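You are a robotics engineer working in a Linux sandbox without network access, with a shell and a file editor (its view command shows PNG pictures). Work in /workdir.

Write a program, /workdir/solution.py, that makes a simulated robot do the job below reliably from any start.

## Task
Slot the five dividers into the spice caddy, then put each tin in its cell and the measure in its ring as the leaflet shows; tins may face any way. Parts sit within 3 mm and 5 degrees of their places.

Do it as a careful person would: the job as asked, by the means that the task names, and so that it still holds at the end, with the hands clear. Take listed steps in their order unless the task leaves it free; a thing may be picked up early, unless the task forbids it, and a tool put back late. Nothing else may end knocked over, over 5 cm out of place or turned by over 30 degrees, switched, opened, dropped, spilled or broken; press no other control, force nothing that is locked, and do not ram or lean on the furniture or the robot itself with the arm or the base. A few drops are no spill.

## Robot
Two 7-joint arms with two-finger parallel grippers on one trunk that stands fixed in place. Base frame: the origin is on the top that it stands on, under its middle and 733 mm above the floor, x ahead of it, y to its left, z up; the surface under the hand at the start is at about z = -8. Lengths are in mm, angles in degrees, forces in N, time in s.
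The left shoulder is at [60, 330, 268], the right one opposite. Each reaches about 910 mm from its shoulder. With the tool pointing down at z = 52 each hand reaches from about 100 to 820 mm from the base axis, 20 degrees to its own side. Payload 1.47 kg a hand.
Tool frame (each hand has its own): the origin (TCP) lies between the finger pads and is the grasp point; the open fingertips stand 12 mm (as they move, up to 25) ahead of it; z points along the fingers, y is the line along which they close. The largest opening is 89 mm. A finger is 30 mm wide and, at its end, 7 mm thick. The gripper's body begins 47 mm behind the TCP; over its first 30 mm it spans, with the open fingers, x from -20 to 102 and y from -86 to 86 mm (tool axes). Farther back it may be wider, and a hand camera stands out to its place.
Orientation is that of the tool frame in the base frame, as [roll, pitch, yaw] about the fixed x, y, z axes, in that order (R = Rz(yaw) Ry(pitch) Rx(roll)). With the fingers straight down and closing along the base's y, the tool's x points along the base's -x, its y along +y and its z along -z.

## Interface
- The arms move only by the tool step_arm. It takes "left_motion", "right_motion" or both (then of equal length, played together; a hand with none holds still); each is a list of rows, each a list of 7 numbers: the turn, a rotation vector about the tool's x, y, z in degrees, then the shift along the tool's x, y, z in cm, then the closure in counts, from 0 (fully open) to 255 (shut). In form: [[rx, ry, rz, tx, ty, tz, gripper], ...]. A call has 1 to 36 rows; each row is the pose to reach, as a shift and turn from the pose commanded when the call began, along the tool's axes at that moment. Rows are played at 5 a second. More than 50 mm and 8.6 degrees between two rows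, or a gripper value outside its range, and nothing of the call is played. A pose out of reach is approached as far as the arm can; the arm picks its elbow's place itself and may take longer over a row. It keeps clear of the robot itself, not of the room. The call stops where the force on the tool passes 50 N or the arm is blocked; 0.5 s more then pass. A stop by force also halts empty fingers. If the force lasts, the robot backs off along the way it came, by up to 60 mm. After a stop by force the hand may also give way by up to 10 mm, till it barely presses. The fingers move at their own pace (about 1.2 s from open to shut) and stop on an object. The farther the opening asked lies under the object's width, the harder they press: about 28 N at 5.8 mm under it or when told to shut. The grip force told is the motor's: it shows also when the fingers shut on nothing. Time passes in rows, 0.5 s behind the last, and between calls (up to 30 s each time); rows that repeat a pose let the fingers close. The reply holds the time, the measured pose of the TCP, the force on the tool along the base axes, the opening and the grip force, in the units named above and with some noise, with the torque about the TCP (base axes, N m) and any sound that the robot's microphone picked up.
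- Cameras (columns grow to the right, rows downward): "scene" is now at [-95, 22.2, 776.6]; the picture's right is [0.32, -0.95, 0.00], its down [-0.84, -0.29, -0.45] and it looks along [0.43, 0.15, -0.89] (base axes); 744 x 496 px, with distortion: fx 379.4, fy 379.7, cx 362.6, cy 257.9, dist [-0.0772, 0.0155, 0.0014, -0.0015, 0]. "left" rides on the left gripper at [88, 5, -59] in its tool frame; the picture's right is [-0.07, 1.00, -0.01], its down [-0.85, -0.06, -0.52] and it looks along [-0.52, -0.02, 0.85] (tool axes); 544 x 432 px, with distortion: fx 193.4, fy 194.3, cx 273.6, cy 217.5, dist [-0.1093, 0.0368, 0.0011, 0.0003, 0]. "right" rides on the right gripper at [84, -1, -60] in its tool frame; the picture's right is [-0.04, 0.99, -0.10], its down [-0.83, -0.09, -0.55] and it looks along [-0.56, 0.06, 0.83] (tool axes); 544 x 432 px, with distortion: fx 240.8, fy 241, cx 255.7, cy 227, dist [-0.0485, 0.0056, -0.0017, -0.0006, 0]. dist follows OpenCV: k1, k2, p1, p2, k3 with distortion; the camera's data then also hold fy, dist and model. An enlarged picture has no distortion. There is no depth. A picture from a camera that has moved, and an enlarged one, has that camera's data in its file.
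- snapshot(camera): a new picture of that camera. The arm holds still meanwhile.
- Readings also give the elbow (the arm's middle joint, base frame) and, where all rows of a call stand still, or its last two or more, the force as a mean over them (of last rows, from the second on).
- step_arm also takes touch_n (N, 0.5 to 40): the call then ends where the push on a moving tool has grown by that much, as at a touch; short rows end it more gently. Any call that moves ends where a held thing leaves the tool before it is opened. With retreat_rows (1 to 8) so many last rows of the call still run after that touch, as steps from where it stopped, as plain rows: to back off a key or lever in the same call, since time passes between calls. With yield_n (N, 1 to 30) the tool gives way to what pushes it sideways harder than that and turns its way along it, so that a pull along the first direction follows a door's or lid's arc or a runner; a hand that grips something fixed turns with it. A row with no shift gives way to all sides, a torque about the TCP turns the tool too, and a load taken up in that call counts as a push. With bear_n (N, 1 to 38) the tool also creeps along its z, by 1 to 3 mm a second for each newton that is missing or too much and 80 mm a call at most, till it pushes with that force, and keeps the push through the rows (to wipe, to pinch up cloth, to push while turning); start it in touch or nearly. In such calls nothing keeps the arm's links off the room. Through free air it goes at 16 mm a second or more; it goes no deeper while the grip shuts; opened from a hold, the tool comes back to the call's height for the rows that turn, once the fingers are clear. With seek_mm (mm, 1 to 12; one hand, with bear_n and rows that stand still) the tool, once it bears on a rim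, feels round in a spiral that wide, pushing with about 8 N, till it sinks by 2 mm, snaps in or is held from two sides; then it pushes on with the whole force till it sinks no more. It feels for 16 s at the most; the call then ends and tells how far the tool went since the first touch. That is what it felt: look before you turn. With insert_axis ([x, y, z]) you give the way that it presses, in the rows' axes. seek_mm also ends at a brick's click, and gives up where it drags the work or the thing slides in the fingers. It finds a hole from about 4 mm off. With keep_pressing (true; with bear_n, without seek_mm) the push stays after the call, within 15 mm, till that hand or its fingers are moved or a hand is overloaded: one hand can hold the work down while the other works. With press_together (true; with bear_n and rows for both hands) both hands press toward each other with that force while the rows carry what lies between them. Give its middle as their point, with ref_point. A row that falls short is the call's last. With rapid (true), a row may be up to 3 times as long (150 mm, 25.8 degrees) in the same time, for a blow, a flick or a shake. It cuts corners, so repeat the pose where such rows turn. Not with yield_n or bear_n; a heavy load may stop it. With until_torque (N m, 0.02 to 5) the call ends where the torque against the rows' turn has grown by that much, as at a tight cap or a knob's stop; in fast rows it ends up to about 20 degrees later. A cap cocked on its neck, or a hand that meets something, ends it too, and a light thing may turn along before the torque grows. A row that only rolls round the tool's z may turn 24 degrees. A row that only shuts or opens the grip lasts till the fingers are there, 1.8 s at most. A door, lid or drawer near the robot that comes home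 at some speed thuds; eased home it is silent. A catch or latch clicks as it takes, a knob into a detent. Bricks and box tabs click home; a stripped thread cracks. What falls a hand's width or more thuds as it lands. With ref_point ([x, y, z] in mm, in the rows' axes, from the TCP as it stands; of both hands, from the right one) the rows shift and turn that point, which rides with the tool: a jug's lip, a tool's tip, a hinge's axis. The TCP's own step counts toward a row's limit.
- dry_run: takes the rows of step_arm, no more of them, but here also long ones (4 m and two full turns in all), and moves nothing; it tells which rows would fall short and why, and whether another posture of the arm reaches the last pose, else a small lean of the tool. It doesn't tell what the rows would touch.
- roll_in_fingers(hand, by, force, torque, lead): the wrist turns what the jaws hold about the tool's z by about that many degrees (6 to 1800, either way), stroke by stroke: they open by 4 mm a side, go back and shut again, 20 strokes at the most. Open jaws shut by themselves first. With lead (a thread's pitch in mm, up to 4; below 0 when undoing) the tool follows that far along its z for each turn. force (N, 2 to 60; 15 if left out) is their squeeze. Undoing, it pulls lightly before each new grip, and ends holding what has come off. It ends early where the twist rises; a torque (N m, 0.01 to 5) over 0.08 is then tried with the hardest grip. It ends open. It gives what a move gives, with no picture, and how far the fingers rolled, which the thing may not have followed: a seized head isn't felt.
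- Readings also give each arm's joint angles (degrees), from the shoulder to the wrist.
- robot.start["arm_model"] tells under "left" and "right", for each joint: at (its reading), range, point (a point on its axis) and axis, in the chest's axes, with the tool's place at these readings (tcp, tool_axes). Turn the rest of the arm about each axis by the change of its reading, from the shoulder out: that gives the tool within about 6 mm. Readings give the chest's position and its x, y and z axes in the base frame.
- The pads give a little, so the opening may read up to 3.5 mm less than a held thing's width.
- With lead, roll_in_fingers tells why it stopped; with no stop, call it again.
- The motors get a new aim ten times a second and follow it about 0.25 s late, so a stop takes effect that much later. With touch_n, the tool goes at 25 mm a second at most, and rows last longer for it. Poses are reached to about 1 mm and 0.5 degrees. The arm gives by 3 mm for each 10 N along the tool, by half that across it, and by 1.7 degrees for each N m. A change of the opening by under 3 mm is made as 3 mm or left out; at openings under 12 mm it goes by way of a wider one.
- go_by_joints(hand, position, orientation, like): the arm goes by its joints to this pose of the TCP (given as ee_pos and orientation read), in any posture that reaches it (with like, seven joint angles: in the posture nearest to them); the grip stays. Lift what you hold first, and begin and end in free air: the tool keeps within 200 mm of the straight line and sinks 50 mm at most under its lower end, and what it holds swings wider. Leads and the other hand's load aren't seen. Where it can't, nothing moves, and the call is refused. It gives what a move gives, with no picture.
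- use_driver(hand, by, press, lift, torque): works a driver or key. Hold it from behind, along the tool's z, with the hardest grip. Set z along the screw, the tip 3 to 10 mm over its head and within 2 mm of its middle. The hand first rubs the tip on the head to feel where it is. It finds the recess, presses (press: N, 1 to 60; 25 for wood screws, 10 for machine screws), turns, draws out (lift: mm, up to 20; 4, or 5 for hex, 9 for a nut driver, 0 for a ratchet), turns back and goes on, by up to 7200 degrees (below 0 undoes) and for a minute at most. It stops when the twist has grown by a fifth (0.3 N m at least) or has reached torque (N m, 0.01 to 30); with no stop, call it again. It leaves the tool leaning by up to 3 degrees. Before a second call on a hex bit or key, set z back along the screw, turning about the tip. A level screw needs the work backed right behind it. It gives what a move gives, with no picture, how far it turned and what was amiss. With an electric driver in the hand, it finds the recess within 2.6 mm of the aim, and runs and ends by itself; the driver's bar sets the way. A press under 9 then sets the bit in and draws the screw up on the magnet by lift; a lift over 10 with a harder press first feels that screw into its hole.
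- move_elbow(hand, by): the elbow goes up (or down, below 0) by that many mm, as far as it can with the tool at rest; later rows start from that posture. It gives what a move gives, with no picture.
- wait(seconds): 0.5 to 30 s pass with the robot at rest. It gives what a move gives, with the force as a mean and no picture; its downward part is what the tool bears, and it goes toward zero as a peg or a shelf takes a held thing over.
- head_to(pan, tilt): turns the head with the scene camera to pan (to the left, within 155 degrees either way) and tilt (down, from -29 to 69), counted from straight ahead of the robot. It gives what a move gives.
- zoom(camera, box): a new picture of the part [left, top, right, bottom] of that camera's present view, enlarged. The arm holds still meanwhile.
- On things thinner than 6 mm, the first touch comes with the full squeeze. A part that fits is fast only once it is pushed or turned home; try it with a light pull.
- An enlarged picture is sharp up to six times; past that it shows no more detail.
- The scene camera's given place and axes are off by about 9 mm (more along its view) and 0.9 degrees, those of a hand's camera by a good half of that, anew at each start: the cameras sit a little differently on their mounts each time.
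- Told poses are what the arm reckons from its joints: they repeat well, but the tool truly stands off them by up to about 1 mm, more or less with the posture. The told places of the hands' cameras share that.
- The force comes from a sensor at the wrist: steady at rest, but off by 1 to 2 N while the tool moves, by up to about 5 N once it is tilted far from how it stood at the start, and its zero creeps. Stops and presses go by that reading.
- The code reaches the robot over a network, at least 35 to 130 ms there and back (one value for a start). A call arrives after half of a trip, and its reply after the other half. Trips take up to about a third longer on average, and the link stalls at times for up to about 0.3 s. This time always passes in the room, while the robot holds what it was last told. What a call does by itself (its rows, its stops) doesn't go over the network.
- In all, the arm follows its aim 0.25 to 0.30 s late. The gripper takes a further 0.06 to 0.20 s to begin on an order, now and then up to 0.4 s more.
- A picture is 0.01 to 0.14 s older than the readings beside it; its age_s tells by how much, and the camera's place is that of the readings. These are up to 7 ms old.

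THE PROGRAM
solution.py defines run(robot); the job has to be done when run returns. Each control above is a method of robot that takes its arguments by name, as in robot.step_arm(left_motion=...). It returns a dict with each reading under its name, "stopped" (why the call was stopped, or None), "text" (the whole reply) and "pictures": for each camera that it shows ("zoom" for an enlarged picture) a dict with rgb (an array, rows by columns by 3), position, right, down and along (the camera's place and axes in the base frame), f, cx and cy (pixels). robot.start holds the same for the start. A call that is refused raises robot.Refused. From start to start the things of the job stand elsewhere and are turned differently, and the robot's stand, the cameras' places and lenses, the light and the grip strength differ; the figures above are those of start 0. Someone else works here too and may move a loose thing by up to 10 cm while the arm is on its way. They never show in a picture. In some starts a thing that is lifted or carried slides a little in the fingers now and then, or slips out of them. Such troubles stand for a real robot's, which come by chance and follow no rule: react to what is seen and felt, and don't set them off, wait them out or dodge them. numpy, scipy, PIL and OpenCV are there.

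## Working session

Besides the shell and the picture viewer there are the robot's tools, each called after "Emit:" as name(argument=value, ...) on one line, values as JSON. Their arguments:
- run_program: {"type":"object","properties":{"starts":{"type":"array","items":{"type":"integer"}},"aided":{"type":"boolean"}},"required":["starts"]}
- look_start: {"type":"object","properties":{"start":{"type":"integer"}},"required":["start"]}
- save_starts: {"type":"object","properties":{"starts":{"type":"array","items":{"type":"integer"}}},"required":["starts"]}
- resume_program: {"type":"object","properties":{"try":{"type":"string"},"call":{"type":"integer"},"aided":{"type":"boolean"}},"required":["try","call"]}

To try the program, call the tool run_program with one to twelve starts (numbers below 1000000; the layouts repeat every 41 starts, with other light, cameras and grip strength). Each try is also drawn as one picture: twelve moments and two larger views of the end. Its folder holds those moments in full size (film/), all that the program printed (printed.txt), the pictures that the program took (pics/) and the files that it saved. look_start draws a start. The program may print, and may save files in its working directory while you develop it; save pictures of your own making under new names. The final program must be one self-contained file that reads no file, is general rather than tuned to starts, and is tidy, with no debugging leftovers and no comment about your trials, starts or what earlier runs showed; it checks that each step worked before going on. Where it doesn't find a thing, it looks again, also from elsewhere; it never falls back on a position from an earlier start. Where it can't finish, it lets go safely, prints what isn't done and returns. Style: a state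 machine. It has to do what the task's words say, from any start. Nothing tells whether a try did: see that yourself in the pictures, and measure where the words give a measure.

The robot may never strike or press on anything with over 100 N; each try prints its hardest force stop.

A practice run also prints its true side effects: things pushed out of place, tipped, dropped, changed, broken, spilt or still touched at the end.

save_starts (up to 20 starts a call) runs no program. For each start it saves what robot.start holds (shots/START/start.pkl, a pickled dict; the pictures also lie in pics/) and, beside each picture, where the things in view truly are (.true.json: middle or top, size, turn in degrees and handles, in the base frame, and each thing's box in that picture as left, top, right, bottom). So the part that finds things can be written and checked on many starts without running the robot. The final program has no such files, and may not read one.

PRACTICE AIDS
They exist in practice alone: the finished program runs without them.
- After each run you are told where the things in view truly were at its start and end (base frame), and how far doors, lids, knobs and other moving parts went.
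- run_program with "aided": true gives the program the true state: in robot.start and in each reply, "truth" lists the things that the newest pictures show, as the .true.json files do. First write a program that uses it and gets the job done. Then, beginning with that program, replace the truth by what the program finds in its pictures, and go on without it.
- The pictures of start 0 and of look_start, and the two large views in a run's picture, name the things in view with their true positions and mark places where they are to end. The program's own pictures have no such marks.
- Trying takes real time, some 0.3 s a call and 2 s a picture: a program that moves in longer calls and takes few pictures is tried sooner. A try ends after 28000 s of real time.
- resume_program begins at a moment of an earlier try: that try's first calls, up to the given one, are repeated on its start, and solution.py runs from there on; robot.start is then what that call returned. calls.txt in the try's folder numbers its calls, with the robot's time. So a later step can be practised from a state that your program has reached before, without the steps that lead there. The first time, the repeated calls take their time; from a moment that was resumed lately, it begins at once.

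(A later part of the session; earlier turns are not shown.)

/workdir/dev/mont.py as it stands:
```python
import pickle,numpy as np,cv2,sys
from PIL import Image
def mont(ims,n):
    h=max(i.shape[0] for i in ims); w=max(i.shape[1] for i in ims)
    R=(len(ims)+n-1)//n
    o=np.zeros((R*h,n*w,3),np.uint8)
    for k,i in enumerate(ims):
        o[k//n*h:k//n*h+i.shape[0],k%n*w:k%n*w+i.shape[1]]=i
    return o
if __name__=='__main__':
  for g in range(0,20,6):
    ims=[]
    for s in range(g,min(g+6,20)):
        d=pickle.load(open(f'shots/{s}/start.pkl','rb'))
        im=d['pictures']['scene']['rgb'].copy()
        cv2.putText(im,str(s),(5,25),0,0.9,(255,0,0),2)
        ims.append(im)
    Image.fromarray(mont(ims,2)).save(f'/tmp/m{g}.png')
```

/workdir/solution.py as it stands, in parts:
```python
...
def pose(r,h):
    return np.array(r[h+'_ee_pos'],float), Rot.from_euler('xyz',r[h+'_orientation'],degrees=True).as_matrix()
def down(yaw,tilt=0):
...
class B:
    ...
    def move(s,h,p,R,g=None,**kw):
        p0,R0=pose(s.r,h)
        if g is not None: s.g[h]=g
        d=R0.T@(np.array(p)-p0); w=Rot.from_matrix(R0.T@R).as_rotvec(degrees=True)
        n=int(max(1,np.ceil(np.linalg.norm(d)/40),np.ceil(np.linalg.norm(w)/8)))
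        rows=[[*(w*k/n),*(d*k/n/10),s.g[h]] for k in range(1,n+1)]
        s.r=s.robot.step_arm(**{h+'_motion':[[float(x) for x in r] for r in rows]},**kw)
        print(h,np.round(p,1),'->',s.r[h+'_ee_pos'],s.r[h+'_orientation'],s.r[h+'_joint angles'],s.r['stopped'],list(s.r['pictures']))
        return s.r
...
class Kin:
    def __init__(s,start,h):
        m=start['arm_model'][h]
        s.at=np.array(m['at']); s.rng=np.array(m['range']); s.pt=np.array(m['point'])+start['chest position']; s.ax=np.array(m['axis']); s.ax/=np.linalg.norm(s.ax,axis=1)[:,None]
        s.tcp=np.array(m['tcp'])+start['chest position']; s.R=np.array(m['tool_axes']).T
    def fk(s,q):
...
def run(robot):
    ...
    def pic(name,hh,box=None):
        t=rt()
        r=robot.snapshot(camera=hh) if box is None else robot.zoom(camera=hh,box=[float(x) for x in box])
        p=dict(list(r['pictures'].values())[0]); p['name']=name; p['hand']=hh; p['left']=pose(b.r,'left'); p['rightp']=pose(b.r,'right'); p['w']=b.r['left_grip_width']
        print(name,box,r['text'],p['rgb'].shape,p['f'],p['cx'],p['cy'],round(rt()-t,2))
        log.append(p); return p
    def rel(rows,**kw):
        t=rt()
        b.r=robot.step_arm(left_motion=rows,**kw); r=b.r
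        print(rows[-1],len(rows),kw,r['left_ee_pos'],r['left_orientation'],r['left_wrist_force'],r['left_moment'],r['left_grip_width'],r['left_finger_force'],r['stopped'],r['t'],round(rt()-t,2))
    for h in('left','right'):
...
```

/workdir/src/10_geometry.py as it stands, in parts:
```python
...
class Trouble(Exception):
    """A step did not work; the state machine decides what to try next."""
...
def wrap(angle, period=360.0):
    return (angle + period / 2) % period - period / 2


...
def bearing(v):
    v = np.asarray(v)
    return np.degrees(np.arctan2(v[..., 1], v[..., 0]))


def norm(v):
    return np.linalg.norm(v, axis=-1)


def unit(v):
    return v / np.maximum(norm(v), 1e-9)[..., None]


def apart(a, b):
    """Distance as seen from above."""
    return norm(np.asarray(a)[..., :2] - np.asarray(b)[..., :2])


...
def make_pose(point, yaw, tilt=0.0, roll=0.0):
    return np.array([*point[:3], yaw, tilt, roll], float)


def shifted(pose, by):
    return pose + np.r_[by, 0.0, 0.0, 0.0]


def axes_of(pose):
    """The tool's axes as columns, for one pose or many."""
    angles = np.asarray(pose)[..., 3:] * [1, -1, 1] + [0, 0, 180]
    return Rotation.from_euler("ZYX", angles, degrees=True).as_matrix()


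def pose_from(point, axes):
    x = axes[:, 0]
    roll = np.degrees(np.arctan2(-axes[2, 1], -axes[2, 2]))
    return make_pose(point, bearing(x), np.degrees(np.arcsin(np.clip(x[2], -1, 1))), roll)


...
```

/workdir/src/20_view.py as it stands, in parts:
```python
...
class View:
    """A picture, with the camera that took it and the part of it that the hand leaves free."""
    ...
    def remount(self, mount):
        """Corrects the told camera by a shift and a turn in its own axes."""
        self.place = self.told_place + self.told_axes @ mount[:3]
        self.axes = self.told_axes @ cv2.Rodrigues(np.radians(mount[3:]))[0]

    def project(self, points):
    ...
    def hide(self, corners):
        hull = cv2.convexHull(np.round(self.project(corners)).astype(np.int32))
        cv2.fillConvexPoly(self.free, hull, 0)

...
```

View /tmp/m.png

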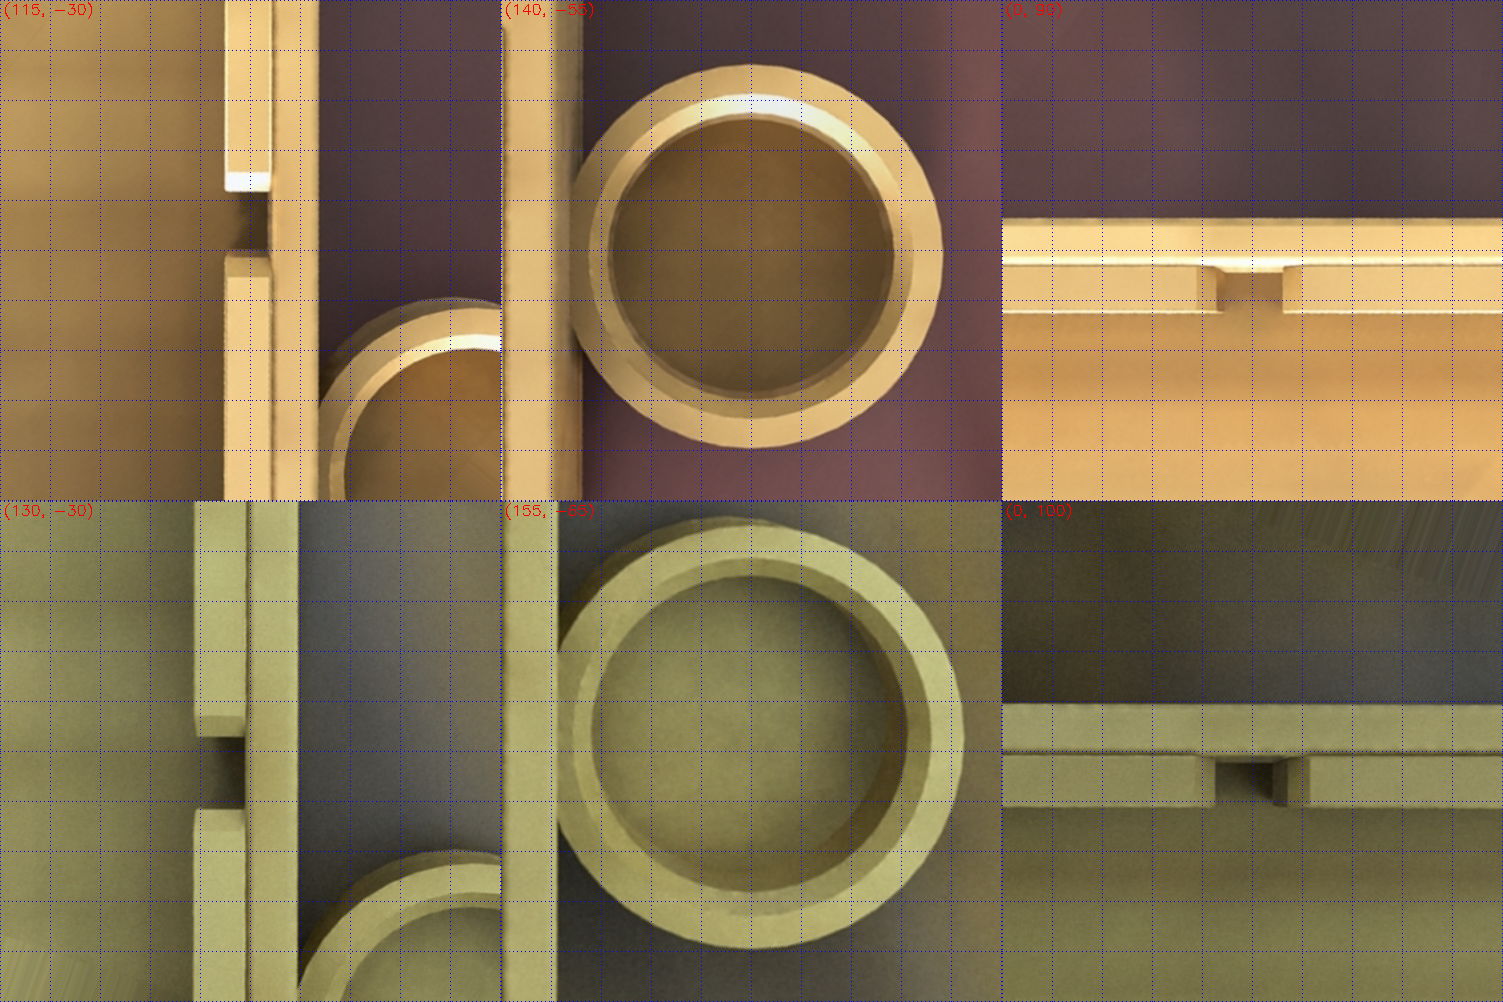

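```bash
cd /workdir && cat > src/30_arm.py <<'E'
# ---------------------------------------------------------------- arms

WIDEST = 88.8
TWIST_LIMIT = 128.0


def tip_lead(opening):
    """How far the fingertips stand ahead of the TCP."""
    return np.sqrt(55.0 ** 2 - (opening / 2 - 9.5) ** 2) - 30.5


def hand_boxes(opening):
    """The hand as boxes (low corner, high corner) in the tool frame; the camera comes last."""
    tip, inner = tip_lead(opening), opening / 2
    finger = [((-15, inner, tip - 38), (15, inner + 7, tip)),
              ((-13, inner, tip - 40), (13, inner + 13, tip - 9)),
              ((-14, inner, tip - 52), (14, inner + 24, tip - 39)),
              ((-12, min(inner + 4, 28), -85), (12, 48 + 0.86 * inner, tip - 52))]
    mirrored = [((a[0], -b[1], a[2]), (b[0], -a[1], b[2])) for a, b in finger]
    body = [((-24, -50, -70), (24, 50, -44)), ((-50, -52, -150), (34, 52, -66)),
            ((-45, -45, -260), (45, 45, -150)), ((30, -22, -115), (106, 22, -50))]
    return np.array(finger + mirrored + body, float)


def box_corners(box, margin=0.0):
    return np.array(list(itertools.product(*zip(box[0] - margin, box[1] + margin))))


def clearance(poses, boxes, points):
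    """For each pose, the least distance between the points and boxes that ride with the tool."""
    middle, half = boxes.mean(1), (boxes[:, 1] - boxes[:, 0]) / 2
    low, high = boxes[:, 0].min(0) - 40, boxes[:, 1].max(0) + 40
    least = np.full(len(poses), 40.0)
    for i, (pose, axes) in enumerate(zip(poses, axes_of(poses))):
        local = (points - pose[:3]) @ axes
        local = local[np.all((local > low) & (local < high), 1)]
        if len(local):
            out = np.abs(local[:, None] - middle) - half
            least[i] = min(40.0, np.min(norm(np.maximum(out, 0)) + np.minimum(out.max(-1), 0)))
    return least


def lowest(poses, boxes):
    corners = np.concatenate([box_corners(box) for box in boxes])
    return np.asarray(poses)[..., 2] + (axes_of(poses)[..., 2, :] @ corners.T).min(-1)


def subdivide(start, path, shift, turn):
    """The poses along a path, no farther apart than the given shift and turn."""
    poses = []
    for goal in path:
        change = goal - start
        count = int(max(1, np.ceil(norm(change[:3]) / shift), np.ceil(np.abs(change[3:]).sum() / turn)))
        poses += [start + change * k / count for k in range(1, count + 1)]
        start = goal
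    return np.array(poses)


class Kinematics:
    """Postures of one arm with its elbow up."""

    def __init__(self, start, side):
        model = start["arm_model"][side]
        chest, turn = np.array(start["chest position"]), np.array(start["chest axes"])
        self.at = np.array(model["at"])
        self.points = np.array(model["point"]) @ turn + chest
        self.axes = unit(np.array(model["axis"]) @ turn)
        self.tcp = np.array(model["tcp"]) @ turn + chest
        self.tool = Rotation.from_matrix((np.array(model["tool_axes"]) @ turn).T).as_matrix()
        self.limits = np.array(model["range"]).T + [[6], [-6]]
        self.limits[0, 3] = 32
        self.shoulder = self.points[0]

    def forward(self, joints):
        """Joint places, joint axes, TCPs and tool axes for many sets of joint angles."""
        turn, shift = np.tile(np.eye(3), (len(joints), 1, 1)), np.zeros((len(joints), 3))
        places, axes = [], []
        for point, axis, angles in zip(self.points, self.axes, np.radians(joints - self.at).T):
            places.append(turn @ point + shift)
            axes.append(turn @ axis)
            turn = turn @ Rotation.from_rotvec(angles[:, None] * axis).as_matrix()
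            shift = places[-1] - turn @ point
        return np.stack(places, 1), np.stack(axes, 1), turn @ self.tcp + shift, turn @ self.tool

    def solve(self, poses):
        """Joint angles for many poses, and which of the poses they reach."""
        poses = np.asarray(poses)
        goal, sense = axes_of(poses), np.sign(self.axes[0, 2])
        outward = bearing(poses[:, :3] - self.shoulder)
        twist = wrap(poses[:, 3] - outward)
        joints = np.zeros((len(poses), 7)) + [0, 15, 0, 110, 0, 55, 0]
        joints[:, 0], joints[:, 6] = sense * outward, -sense * twist
        freedom = np.array([1, 1, 0.05, 1, 1, 1, 1])
        for _ in range(30):
            places, axes, tcp, tool = self.forward(joints)
            miss = np.c_[poses[:, :3] - tcp, 200 * Rotation.from_matrix(goal @ tool.transpose(0, 2, 1)).as_rotvec()]
            if np.abs(miss).max() < 0.05:
                break
            rates = np.concatenate([np.cross(axes, tcp[:, None] - places), 200 * axes], 2) * freedom[:, None]
            step = np.linalg.solve(rates @ rates.transpose(0, 2, 1) + 30 * np.eye(7), rates @ miss[..., None])
            step = np.degrees(step[..., 0]) * freedom
            joints = np.clip(joints + step / np.maximum(1, np.abs(step).max(1) / 15)[:, None], *self.limits)
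        return joints, (norm(miss) < 1.0) & (np.abs(joints[:, 6]) < 165)

    def balls(self, joints):
        """Middles and radii of balls that enclose the arm from its elbow to its wrist."""
        places, axes, _, _ = self.forward(joints)
        elbow, wrist = places[:, 3], places[:, 5]
        back = axes[:, 4] * np.sign(np.sum(axes[:, 4] * (elbow - wrist), 1))[:, None]
        middles = [elbow, places[:, 6]] + [wrist + back * k for k in (0, 60, 120, 180, 240, 300)]
        return np.stack(middles, 1), np.array([90.0, 50, 70, 70, 60, 55, 55, 60])


class Arm:
    """One arm with its gripper and camera. It keeps track of the pose last commanded."""

    def __init__(self, robot, side):
        self.robot, self.side = robot, side
        self.kinematics = Kinematics(robot.start, side)
        self.read(robot.start)
        self.aim = self.pose.copy()
        self.closure = 0.0
        self.mount = np.zeros(6)
        self.lens = View(robot.start["pictures"][side])
        self.lens_place = (self.lens.place - self.pose[:3]) @ axes_of(self.pose)
        self.lens_axes = axes_of(self.pose).T @ self.lens.axes
        self.load = None

    def read(self, reply):
        def reading(name):
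            return np.array(reply[f"{self.side}_{name}"], float)

        axes = Rotation.from_euler("xyz", reading("orientation"), degrees=True).as_matrix()
        self.pose = self.unwound(pose_from(reading("ee_pos"), axes))
        self.force, self.moment = reading("wrist_force"), reading("moment")
        self.opening, self.joints = float(reading("grip_width")), reading("joint angles")
        self.stopped = reply.get("stopped")

    def outward(self, point):
        return bearing(np.asarray(point)[..., :3] - self.kinematics.shoulder)

    def twist(self, pose):
        return wrap(np.asarray(pose)[..., 3] - self.outward(pose))

    def unwound(self, pose):
        """The same pose, with its yaw counted so that the wrist never turns through its stop."""
        pose = np.array(pose, float)
        pose[..., 3] = self.outward(pose) + self.twist(pose)
        return pose

    def rows(self, poses):
        start = axes_of(self.aim)
        turns = Rotation.from_matrix(start.T @ axes_of(poses)).as_rotvec(degrees=True)
        return np.c_[turns, (poses[:, :3] - self.aim[:3]) @ start / 10, np.full(len(poses), self.closure)].tolist()

    def can_follow(self, path):
        poses = subdivide(self.aim, self.unwound(path), 150, 25)
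        try:
            return "fall short" not in self.robot.dry_run(**{f"{self.side}_motion": self.rows(poses)})["text"]
        except self.robot.Refused:
            return False

    def follow(self, path, pace=40.0, **options):
        """Moves along the path at pace mm a row. Returns whether it came to its end unstopped."""
        poses = subdivide(self.aim, self.unwound(path), pace, 7.5)
        poses = np.r_[poses, poses[-1:]]
        for part in np.array_split(poses, (len(poses) + 35) // 36):
            self.read(self.robot.step_arm(**{f"{self.side}_motion": self.rows(part)}, **options))
            if self.stopped:
                log("  stopped", self.side, self.stopped[:150], self.pose, self.force)  #dbg
                line = subdivide(self.aim, np.r_[[self.aim], part], 0.1, 0.1)
                self.aim = line[np.argmin(norm(line - self.pose))]
                break
            self.aim = part[-1]
        if norm(self.pose - self.aim) > 8:
            log("  FELL SHORT", self.side, self.aim, self.pose, self.joints)  #dbg
            self.aim = self.pose.copy()
            return False
        return not self.stopped

    def move(self, *path, pace=40.0):
        if not self.follow(path, pace):
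            raise Trouble(f"the {self.side} arm did not get where it was sent")

    def repose(self, pose):
        """Goes to the pose by the joints, into the posture with the elbow up."""
        joints, _ = self.kinematics.solve([pose])
        angles = Rotation.from_matrix(axes_of(pose)).as_euler("xyz", degrees=True)
        self.read(self.robot.go_by_joints(hand=self.side, position=pose[:3].tolist(),
                                          orientation=angles.tolist(), like=joints[0].tolist()))
        arrived = norm(self.pose - self.unwound(pose)) < 5
        self.aim = self.unwound(pose) if arrived else self.pose.copy()

    def ask_opening(self, opening):
        """Sets the opening that the next rows will carry."""
        self.closure = float(np.clip((WIDEST - opening) / WIDEST * 255, 0, 255))

    def grip(self, opening):
        self.ask_opening(opening)
        self.read(self.robot.step_arm(**{f"{self.side}_motion": self.rows(np.array([self.aim] * 2))}))

    def rest(self):
        self.read(self.robot.wait(seconds=0.5))

    def camera_at(self, pose):
        """The view, without a new picture, that the hand's camera has at a pose."""
        view = copy.copy(self.lens)
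        view.told_place = pose[:3] + axes_of(pose) @ self.lens_place
        view.told_axes = axes_of(pose) @ self.lens_axes
        view.remount(self.mount)
        return view

    def camera_pose(self, place, yaw, tilt):
        """The pose that puts the hand's camera at a place."""
        pose = make_pose(place, yaw, tilt)
        return shifted(pose, -axes_of(pose) @ self.lens_place)

    def look(self, points=None):
        """A picture, enlarged round the points where they fill only a part of it."""
        picture = None
        if points is not None:
            size = np.array(self.lens.rgb.shape[1::-1], float)
            pixels = np.clip(self.camera_at(self.pose).project(np.reshape(points, (-1, 3))), 0, size)
            low, high = pixels.min(0), pixels.max(0)
            share = max(np.max((high - low) / size), 1 / 6)
            if share < 0.85:
                low = np.clip((low + high - share * size) / 2, 0, size * (1 - share))
                box = np.floor(np.r_[low, low + share * size]).tolist()
                picture = self.robot.zoom(camera=self.side, box=box)["pictures"]["zoom"]
        if picture is None:
            picture = self.robot.snapshot(camera=self.side)["pictures"][self.side]
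        view = View(picture, self.mount)
        for box in hand_boxes(self.opening)[:-2]:
            view.hide(self.pose[:3] + np.maximum(box_corners(box, 2.5), [-99, -99, -85]) @ axes_of(self.pose).T)
        return view


E
cat > dev/harness.py <<'E'


# ---- development harness
import pickle as _pickle, os as _os, sys as _sys, traceback as _tb
np.set_printoptions(precision=2, suppress=True, linewidth=220)
_LOG = open("log.txt", "w", buffering=1); _N = [0, 0.0]
def log(*a):
    print(f"[{_N[0]} {_N[1]:.0f}s]", *[round(float(x), 2) if isinstance(x, (float, np.floating)) else x for x in a], file=_LOG)
class _Recorder:
    def __init__(s, robot):
        s._r = robot; s.start = robot.start; s.Refused = robot.Refused; s._f = open("rec.pkl", "wb"); s._dump("start", {}, robot.start); s._truth = {}; s._watch(robot.start)
    def _dump(s, name, kw, r):
        if isinstance(r, dict):
            r = dict(r); r["pictures"] = {k: {a: (b if a != "rgb" else int(b.astype("int64").sum())) for a, b in p.items()} for k, p in r.get("pictures", {}).items()}
        _pickle.dump((name, kw, r), s._f); s._f.flush()
    def _watch(s, r):
        if r.get("truth"): s.truth = r["truth"]
    def __getattr__(s, name):
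        f = getattr(s._r, name)
        def call(**kw):
            try: r = f(**kw)
            except s.Refused as e:
                s._dump(name, kw, str(e)); log("REFUSED", name, e); raise
            _N[0] += 1; _N[1] = r.get("t", _N[1]); s._dump(name, kw, r); s._watch(r)
            if name == "dry_run" and "fall short" in r["text"]: log("  dry:", r["text"][:300])
            for k in r:
                if "sound" in k or "hear" in k: log("  SOUND", k, r[k])
            return r
        return call
_run = run
def run(robot):
    t0 = _os.times()
    try: _run(_Recorder(robot))
    except Exception:
        log(_tb.format_exc()); print("CRASH", _tb.format_exc()[-300:])
    t1 = _os.times(); log("real", t1.elapsed - t0.elapsed, "cpu", t1.user - t0.user)
E
cat > dev/build.py <<'E'
import glob,sys
s=''.join(open(f).read() for f in sorted(glob.glob('/workdir/src/*.py')))
if 'final' in sys.argv: s=''.join(l for l in s.splitlines(True) if '#dbg' not in l).rstrip()+'\n'
else: s+=''.join(open(f).read() for f in sys.argv[1:])+open('/workdir/dev/harness.py').read()
compile(s,'solution.py','exec')
open('/workdir/solution.py','w').write(s); print(len(s.splitlines()),'lines')
E
cat >> dev/lib.py <<'E'
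def record(run):
    """list of (name,kw,reply) with rgb file names filled in"""
    run=run if '/' in run else '/workdir/runs/'+run
    f=open(run+'/rec.pkl','rb'); R=[]
    while True:
        try: R.append(pickle.load(f))
        except EOFError: break
    files=sorted(glob.glob(run+'/pics/*.png'),key=lambda x:int(os.path.basename(x).split('_')[0]))
    by={}
    for x in files: by.setdefault(os.path.basename(x)[:-4].split('_')[1],[]).append(x)
    need={}
    for n,kw,r in R:
        if isinstance(r,dict):
            for k,p in r['pictures'].items(): need.setdefault(k,[]).append(p)
    for k in need:
        if len(need[k])!=len(by.get(k,[])): print('pic count',k,len(need[k]),len(by.get(k,[])))
        for p,x in zip(need[k][::-1],by.get(k,[])[::-1]): p['file']=x
    return R
def full(r):
    r=dict(r); r['pictures']={k:dict(p,rgb=np.array(Image.open(p['file']).convert('RGB'))) for k,p in r['pictures'].items()}
    return r
def truth(s):
    th={}
    for k in (s%41,s%41+41):
      for c in ['scene','left','right']:
        f=f'/workdir/shots/{k}/pics/000_{c}.true.json'
        if os.path.exists(f):
            for t in json.load(open(f))['things']:
                if not any(u['name']==t['name'] and apart(u['centre'],t['centre'])<5 for u in th.values()): th[len(th)]=t
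    return list(th.values())
E
cat > /tmp/h.py <<'E'
exec(open('/workdir/dev/lib.py').read())
class R: start=pickle.load(open('shots/2/start.pkl','rb'))
for side,y in(('left',330),('right',-330)):
    a=Arm(R,side); print(a.pose,a.lens_place, axes_of(make_pose([0,0,0],0,30)))
    P=[make_pose([60+r,y,z],yaw,t) for r,z,yaw,t in[(400,50,0,0),(700,-125,0,0),(712,-125,90,0),(797,-125,0,35),(797,-125,0,45),(810,-125,0,45),(170,30,0,-25),(130,60,0,-30),(230,60,0,0),(260,60,120,0),(500,-130,0,70),(500,-130,60,45),(500,0,120,30),(400,40,0,70)]]
    t=time.time(); q,ok=a.kinematics.solve(P); print(time.time()-t); print(np.c_[np.array(P)[:,[0,2,3,4]],q,ok].round())
p=np.array([1,2,3,40,-20,15.]); print(pose_from(p[:3],axes_of(p)))
E
python3 /tmp/h.py
```

```text
[ 585.6  299.   120.5 -180.    -0.2   -0. ] [ 89.19  -1.2  -61.11] [[ 0.87 -0.    0.5 ]
 [ 0.   -1.   -0.  ]
 [ 0.5   0.   -0.87]]
0.006601810455322266
[[ 460.   50.    0.    0.    0.    6.   -0.  143.   -0.   30.   -0.    1.]
 [ 760. -125.    0.    0.    0.   83.   -0.   41.   -0.   56.    0.    1.]
 [ 772. -125.   90.    0.    0.   88.   -0.   32.   -0.   61.   90.    0.]
 [ 857. -125.    0.   35.    0.   90.    0.   44.    0.   11.   -0.    1.]
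 [ 857. -125.    0.   45.    0.   91.    0.   50.   -0.   -6.    0.    1.]
 [ 870. -125.    0.   45.    0.   96.    0.   39.    0.   -0.   -0.    1.]
 [ 230.   30.    0.  -25.    0.  -11.   -0.  167.   -0.   49.   -0.    1.]
 [ 190.   60.    0.  -30.    0.  -22.   -0.  170.   -0.   62.   -0.    1.]
 [ 290.   60.    0.    0.    0.  -30.   -0.  175.    0.   34.   -0.    0.]
 [ 320.   60.  120.    0.    0.  -22.   -0.  170.    0.   31.  120.    1.]
 [ 560. -130.    0.   70.    0.   87.   -0.  114.   -0.  -89.   -0.    0.]
 [ 560. -130.   60.   45.   13.   52.   -0.  113.  -92.   42.  159.    1.]
 [ 560.    0.  120.   30.    9.   40.   -0.  101.  -26.   62.  146.    1.]
 [ 460.   40.    0.   70.   -0.   59.   -0.  159.   -0.  -89.   -0.    0.]]
[ 636.8 -176.8  120.2  180.     0.    -0. ] [ 94.8   3.6 -63.2] [[ 0.87 -0.    0.5 ]
 [ 0.   -1.   -0.  ]
 [ 0.5   0.   -0.87]]
0.0060291290283203125
[[ 460.   50.    0.    0.   -0.    6.   -0.  143.    0.   30.   -0.    1.]
 [ 760. -125.    0.    0.   -0.   83.    0.   41.    0.   56.   -0.    1.]
 [ 772. -125.   90.    0.   -0.   87.    0.   32.    0.   61.  -90.    0.]
 [ 857. -125.    0.   35.   -0.   90.    0.   44.    0.   11.   -0.    1.]
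 [ 857. -125.    0.   45.   -0.   91.    0.   50.   -0.   -6.    0.    1.]
 [ 870. -125.    0.   45.   -0.   96.    0.   39.    0.   -0.   -0.    1.]
 [ 230.   30.    0.  -25.   -0.  -11.   -0.  167.   -0.   49.   -0.    1.]
 [ 190.   60.    0.  -30.   -0.  -22.    0.  170.   -0.   62.   -0.    1.]
 [ 290.   60.    0.    0.   -0.  -30.   -0.  175.    0.   34.   -0.    0.]
 [ 320.   60.  120.    0.   -0.  -22.   -0.  171.    0.   31. -120.    1.]
 [ 560. -130.    0.   70.   -0.   87.    0.  114.   -0.  -89.   -0.    0.]
 [ 560. -130.   60.   45.  -13.   52.    0.  113.   92.   42. -159.    1.]
 [ 560.    0.  120.   30.   -9.   40.    0.  101.   26.   62. -146.    1.]
 [ 460.   40.    0.   70.   -0.   59.    0.  159.   -0.  -89.   -0.    0.]]
[  1.   2.   3.  40. -20.  15.]
```

```bash
cd /workdir && ls . src dev runs | head -100 && cat src/10_geometry.py src/20_view.py
```

```text
.:
dev
pics
runs
shots
solution.py
src
start0

dev:
base0.py
build.py
harness.py
lib.py
m.py
mont.py

runs:
004_start0
005_start0
005_start2
006_start12
006_start2
006_start7
006_start9

src:
10_geometry.py
20_view.py
30_arm.py
"""Assembles the spice caddy: five dividers, then twelve tins, then the measure.

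Lengths are in mm and angles in degrees, in the robot's base frame. A tool pose is
[x, y, z, yaw, tilt, roll]: yaw is the bearing of the hand's camera side, tilt swings
the fingers toward that side, and roll swings them along their closing line.
"""
import copy
import itertools

import cv2
import numpy as np
from scipy import ndimage
from scipy.optimize import least_squares, linear_sum_assignment
from scipy.spatial.transform import Rotation

UP = np.array([0.0, 0.0, 1.0])


class Trouble(Exception):
    """A step did not work; the state machine decides what to try next."""


# ---------------------------------------------------------------- geometry

def wrap(angle, period=360.0):
    return (angle + period / 2) % period - period / 2


def heading(yaw):
    a = np.radians(yaw)
    return np.stack([np.cos(a), np.sin(a), np.zeros_like(a)], -1)


def bearing(v):
    v = np.asarray(v)
    return np.degrees(np.arctan2(v[..., 1], v[..., 0]))


def norm(v):
    return np.linalg.norm(v, axis=-1)


def unit(v):
    return v / np.maximum(norm(v), 1e-9)[..., None]


def apart(a, b):
    """Distance as seen from above."""
    return norm(np.asarray(a)[..., :2] - np.asarray(b)[..., :2])


def at_height(point, z):
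    moved = np.array(point, float)
    moved[..., 2] = z
    return moved


def make_pose(point, yaw, tilt=0.0, roll=0.0):
    return np.array([*point[:3], yaw, tilt, roll], float)


def shifted(pose, by):
    return pose + np.r_[by, 0.0, 0.0, 0.0]


def axes_of(pose):
    """The tool's axes as columns, for one pose or many."""
    angles = np.asarray(pose)[..., 3:] * [1, -1, 1] + [0, 0, 180]
    return Rotation.from_euler("ZYX", angles, degrees=True).as_matrix()


def pose_from(point, axes):
    x = axes[:, 0]
    roll = np.degrees(np.arctan2(-axes[2, 1], -axes[2, 2]))
    return make_pose(point, bearing(x), np.degrees(np.arcsin(np.clip(x[2], -1, 1))), roll)


def to_segment(points, a, b):
    """Distance of points from the segment a-b."""
    along = b - a
    t = np.clip((points - a) @ along / max(along @ along, 1e-9), 0, 1)
    return norm(points - a - t[..., None] * along)


def across(axis):
    """Two unit vectors square to the axis and to each other."""
    first = unit(np.cross(axis, [1.0, 0, 0] if abs(axis[0]) < 0.7 else [0, 1.0, 0]))
    return first, np.cross(axis, first)


def spokes(count, axis=UP):
    a = np.linspace(0, 2 * np.pi, count, endpoint=False)[:, None]
    first, second = across(axis)
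    return np.cos(a) * first + np.sin(a) * second


class Patch:
    """A rectangular grid of points in a plane, round a middle."""

    def __init__(self, middle, half, step, u=(1.0, 0, 0), v=(0, 1.0, 0)):
        self.middle, self.step = np.array(middle, float), step
        self.u, self.v = np.array(u), np.array(v)
        self.half = np.round(np.broadcast_to(half, 2) / step).astype(int)
        self.points = self.at(*np.meshgrid(*(np.arange(2 * n + 1) for n in self.half)))

    def at(self, column, row):
        a = (np.asarray(column) - self.half[0])[..., None] * self.step
        b = (np.asarray(row) - self.half[1])[..., None] * self.step
        return self.middle + a * self.u + b * self.v


def peaks(score, radius, least):
    """Local maxima as (score, column, row), the best first."""
    rows, columns = np.nonzero((score >= ndimage.maximum_filter(score, int(2 * radius + 1))) & (score > least))
    return sorted(zip(score[rows, columns], columns, rows), reverse=True)


def slide(image, columns, rows):
    """The image as read at an offset from each pixel."""
    matrix = np.float32([[1, 0, -columns], [0, 1, -rows]])
    return cv2.warpAffine(image, matrix, image.shape[1::-1], flags=cv2.INTER_LINEAR)


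def blur(image, sigma):
    return cv2.GaussianBlur(image, (0, 0), sigma)


# ---------------------------------------------------------------- pictures

class View:
    """A picture, with the camera that took it and the part of it that the hand leaves free."""

    def __init__(self, picture, mount=None):
        self.rgb = np.asarray(picture["rgb"], np.float32)
        self.told_place = np.array(picture["position"], float)
        told = np.array([picture["right"], picture["down"], picture["along"]], float).T
        self.told_axes = Rotation.from_matrix(told).as_matrix()
        self.focal = np.array([picture["f"], picture.get("fy", picture["f"])], float)
        self.centre = np.array([picture["cx"], picture["cy"]], float)
        self.distortion = np.array(picture.get("dist", np.zeros(5)), float)
        self.free = np.zeros(self.rgb.shape[:2], np.uint8)
        self.free[4:-4, 4:-4] = 1
        self.remount(np.zeros(6) if mount is None else mount)

    def remount(self, mount):
        """Corrects the told camera by a shift and a turn in its own axes."""
        self.place = self.told_place + self.told_axes @ mount[:3]
        self.axes = self.told_axes @ cv2.Rodrigues(np.radians(mount[3:]))[0]

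    def project(self, points):
        local = (np.asarray(points) - self.place) @ self.axes
        depth = np.maximum(local[..., 2], 1e-3)
        x, y = local[..., 0] / depth, local[..., 1] / depth
        shrink = np.minimum(1.0, 3.0 / np.maximum(np.hypot(x, y), 1e-9))
        x, y = x * shrink, y * shrink
        k1, k2, p1, p2, k3 = self.distortion
        r = x * x + y * y
        radial = 1 + r * (k1 + r * (k2 + r * k3))
        bent = [x * radial + 2 * p1 * x * y + p2 * (r + 2 * x * x),
                y * radial + 2 * p2 * x * y + p1 * (r + 2 * y * y)]
        return np.stack(bent, -1) * self.focal + self.centre

    def hide(self, corners):
        hull = cv2.convexHull(np.round(self.project(corners)).astype(np.int32))
        cv2.fillConvexPoly(self.free, hull, 0)

    def sample(self, points):
        """The colours at points in space, and which of them are in plain sight."""
        pixels = self.project(points).astype(np.float32)
        shape = pixels.shape[:-1]
        pixels = pixels.reshape(shape[0], -1, 2)
        colours = cv2.remap(self.rgb, pixels, None, cv2.INTER_LINEAR, borderMode=cv2.BORDER_REPLICATE)
        seen = cv2.remap(self.free, pixels, None, cv2.INTER_NEAREST)
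        return colours.reshape(*shape, 3), seen.reshape(shape) > 0

    def grain(self, point):
        """What a pixel spans at that point."""
        return max((point - self.place) @ self.axes[:, 2], 1.0) / self.focal[0]


def lightness(rgb):
    return np.log(rgb.mean(-1) + 12)


def warm_lightness(rgb):
    """Lightness that favours wood over grey."""
    return np.log(np.maximum(rgb @ np.float32([0.7, 0.6, -0.3]), 0) + 20)


def log_colour(rgb):
    return np.log(rgb + 25)


class Edges:
    """The steps that a picture shows next to the points of an outline.

    With a tone function, a step is a fall of that tone along the outward normal;
    without, it is any change of colour.
    """

    def __init__(self, view, points, normals, tangents, shown, reach, tone=None, least=0.08):
        self.view = view
        pixels = view.project(points)
        run = unit(view.project(points + 0.5 * tangents) - pixels)
        outward = (view.project(points + 0.5 * normals) - pixels) * 2
        side = np.stack([-run[:, 1], run[:, 0]], -1)
        stretch = np.sum(side * outward, -1)
        self.side = side * np.where(stretch < 0, -1, 1)[:, None]
        self.grain = np.maximum((points - view.place) @ view.axes[:, 2], 1.0) / view.focal[0]
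        window = np.clip(reach * np.maximum(np.abs(stretch), 0.5 / self.grain), 2.0, 60.0)
        offsets = np.arange(-np.ceil(window.max()) - 3, np.ceil(window.max()) + 3.1, 0.5)
        grid = (pixels[:, None, None] + offsets[:, None, None] * self.side[:, None, None]
                + np.arange(-2, 3)[:, None] * run[:, None, None]).astype(np.float32)
        grid = grid.reshape(len(points), -1, 2)
        colours = cv2.remap(view.rgb, grid, None, cv2.INTER_LINEAR).reshape(len(points), -1, 5, 3).mean(2)
        free = cv2.remap(view.free, grid, None, cv2.INTER_NEAREST).reshape(len(points), -1, 5).min(2)
        if tone:
            step = -ndimage.gaussian_filter1d(tone(colours), 1.6, axis=1, order=1) * 6
        else:
            step = norm(ndimage.gaussian_filter1d(log_colour(colours), 1.6, axis=1, order=1)) * 4
        step *= ndimage.minimum_filter1d(free, 9, axis=1)
        weight = np.clip(1 - 0.5 * (offsets / window[:, None]) ** 2, 0, 1) * (np.abs(offsets) <= window[:, None])
        rows = np.arange(len(points))[:, None]
        best = np.clip(np.argmax(step * weight, 1), 4, len(offsets) - 5)[:, None]
        before, top, after = step[rows, best + [-1, 0, 1]].T
        near = best + np.arange(-4, 5)
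        mass = norm(ndimage.gaussian_filter1d(colours, 1.0, axis=1, order=1))[rows, near] ** 2 + 1e-9
        self.pixels = pixels + (np.sum(mass * offsets[near], 1) / mass.sum(1))[:, None] * self.side
        self.in_sight = shown & (free[:, len(offsets) // 2 - 4:len(offsets) // 2 + 5].min(1) > 0)
        self.found = self.in_sight & (top > least) & (top >= before) & (top >= after)

    def misses(self, points):
        """How far the outline's points lie from their steps, in mm."""
        return (np.sum((self.view.project(points) - self.pixels) * self.side, -1) * self.grain)[self.found]


def fit_outline(views, outline, guess, spread, reaches, tone=None):
    """Fits the parameters of outline(parameters, view) -> (points, normals, tangents, shown) to pictures.

    spread tells how far each parameter may stray from its guess. Returns the parameters and
    the share of the outline in sight that lies on a step.
    """
    guess, spread = np.array(guess, float), np.array(spread, float)
    fitted = guess.copy()
    for reach in reaches:
        edges = [Edges(view, *outline(fitted, view), reach, tone) for view in views]
        if sum(e.found.sum() for e in edges) < 8:
            return fitted, 0.0
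        noise = max(0.25, reach / 6)

        def misses(p):
            return np.concatenate([e.misses(outline(p, e.view)[0]) for e in edges])

        def cost(p):
            m = misses(p) / noise
            return np.r_[np.sign(m) * np.sqrt(np.log1p(m * m)), (p - guess) / spread]

        fitted = least_squares(cost, fitted, x_scale=np.minimum(spread, 1.0), max_nfev=15).x
    grain = np.concatenate([e.grain[e.found] for e in edges])
    good = np.sum(np.abs(misses(fitted)) < np.maximum(0.7, 0.9 * grain))
    return fitted, good / max(sum(e.in_sight.sum() for e in edges), 0.25 * len(edges[0].found))
```

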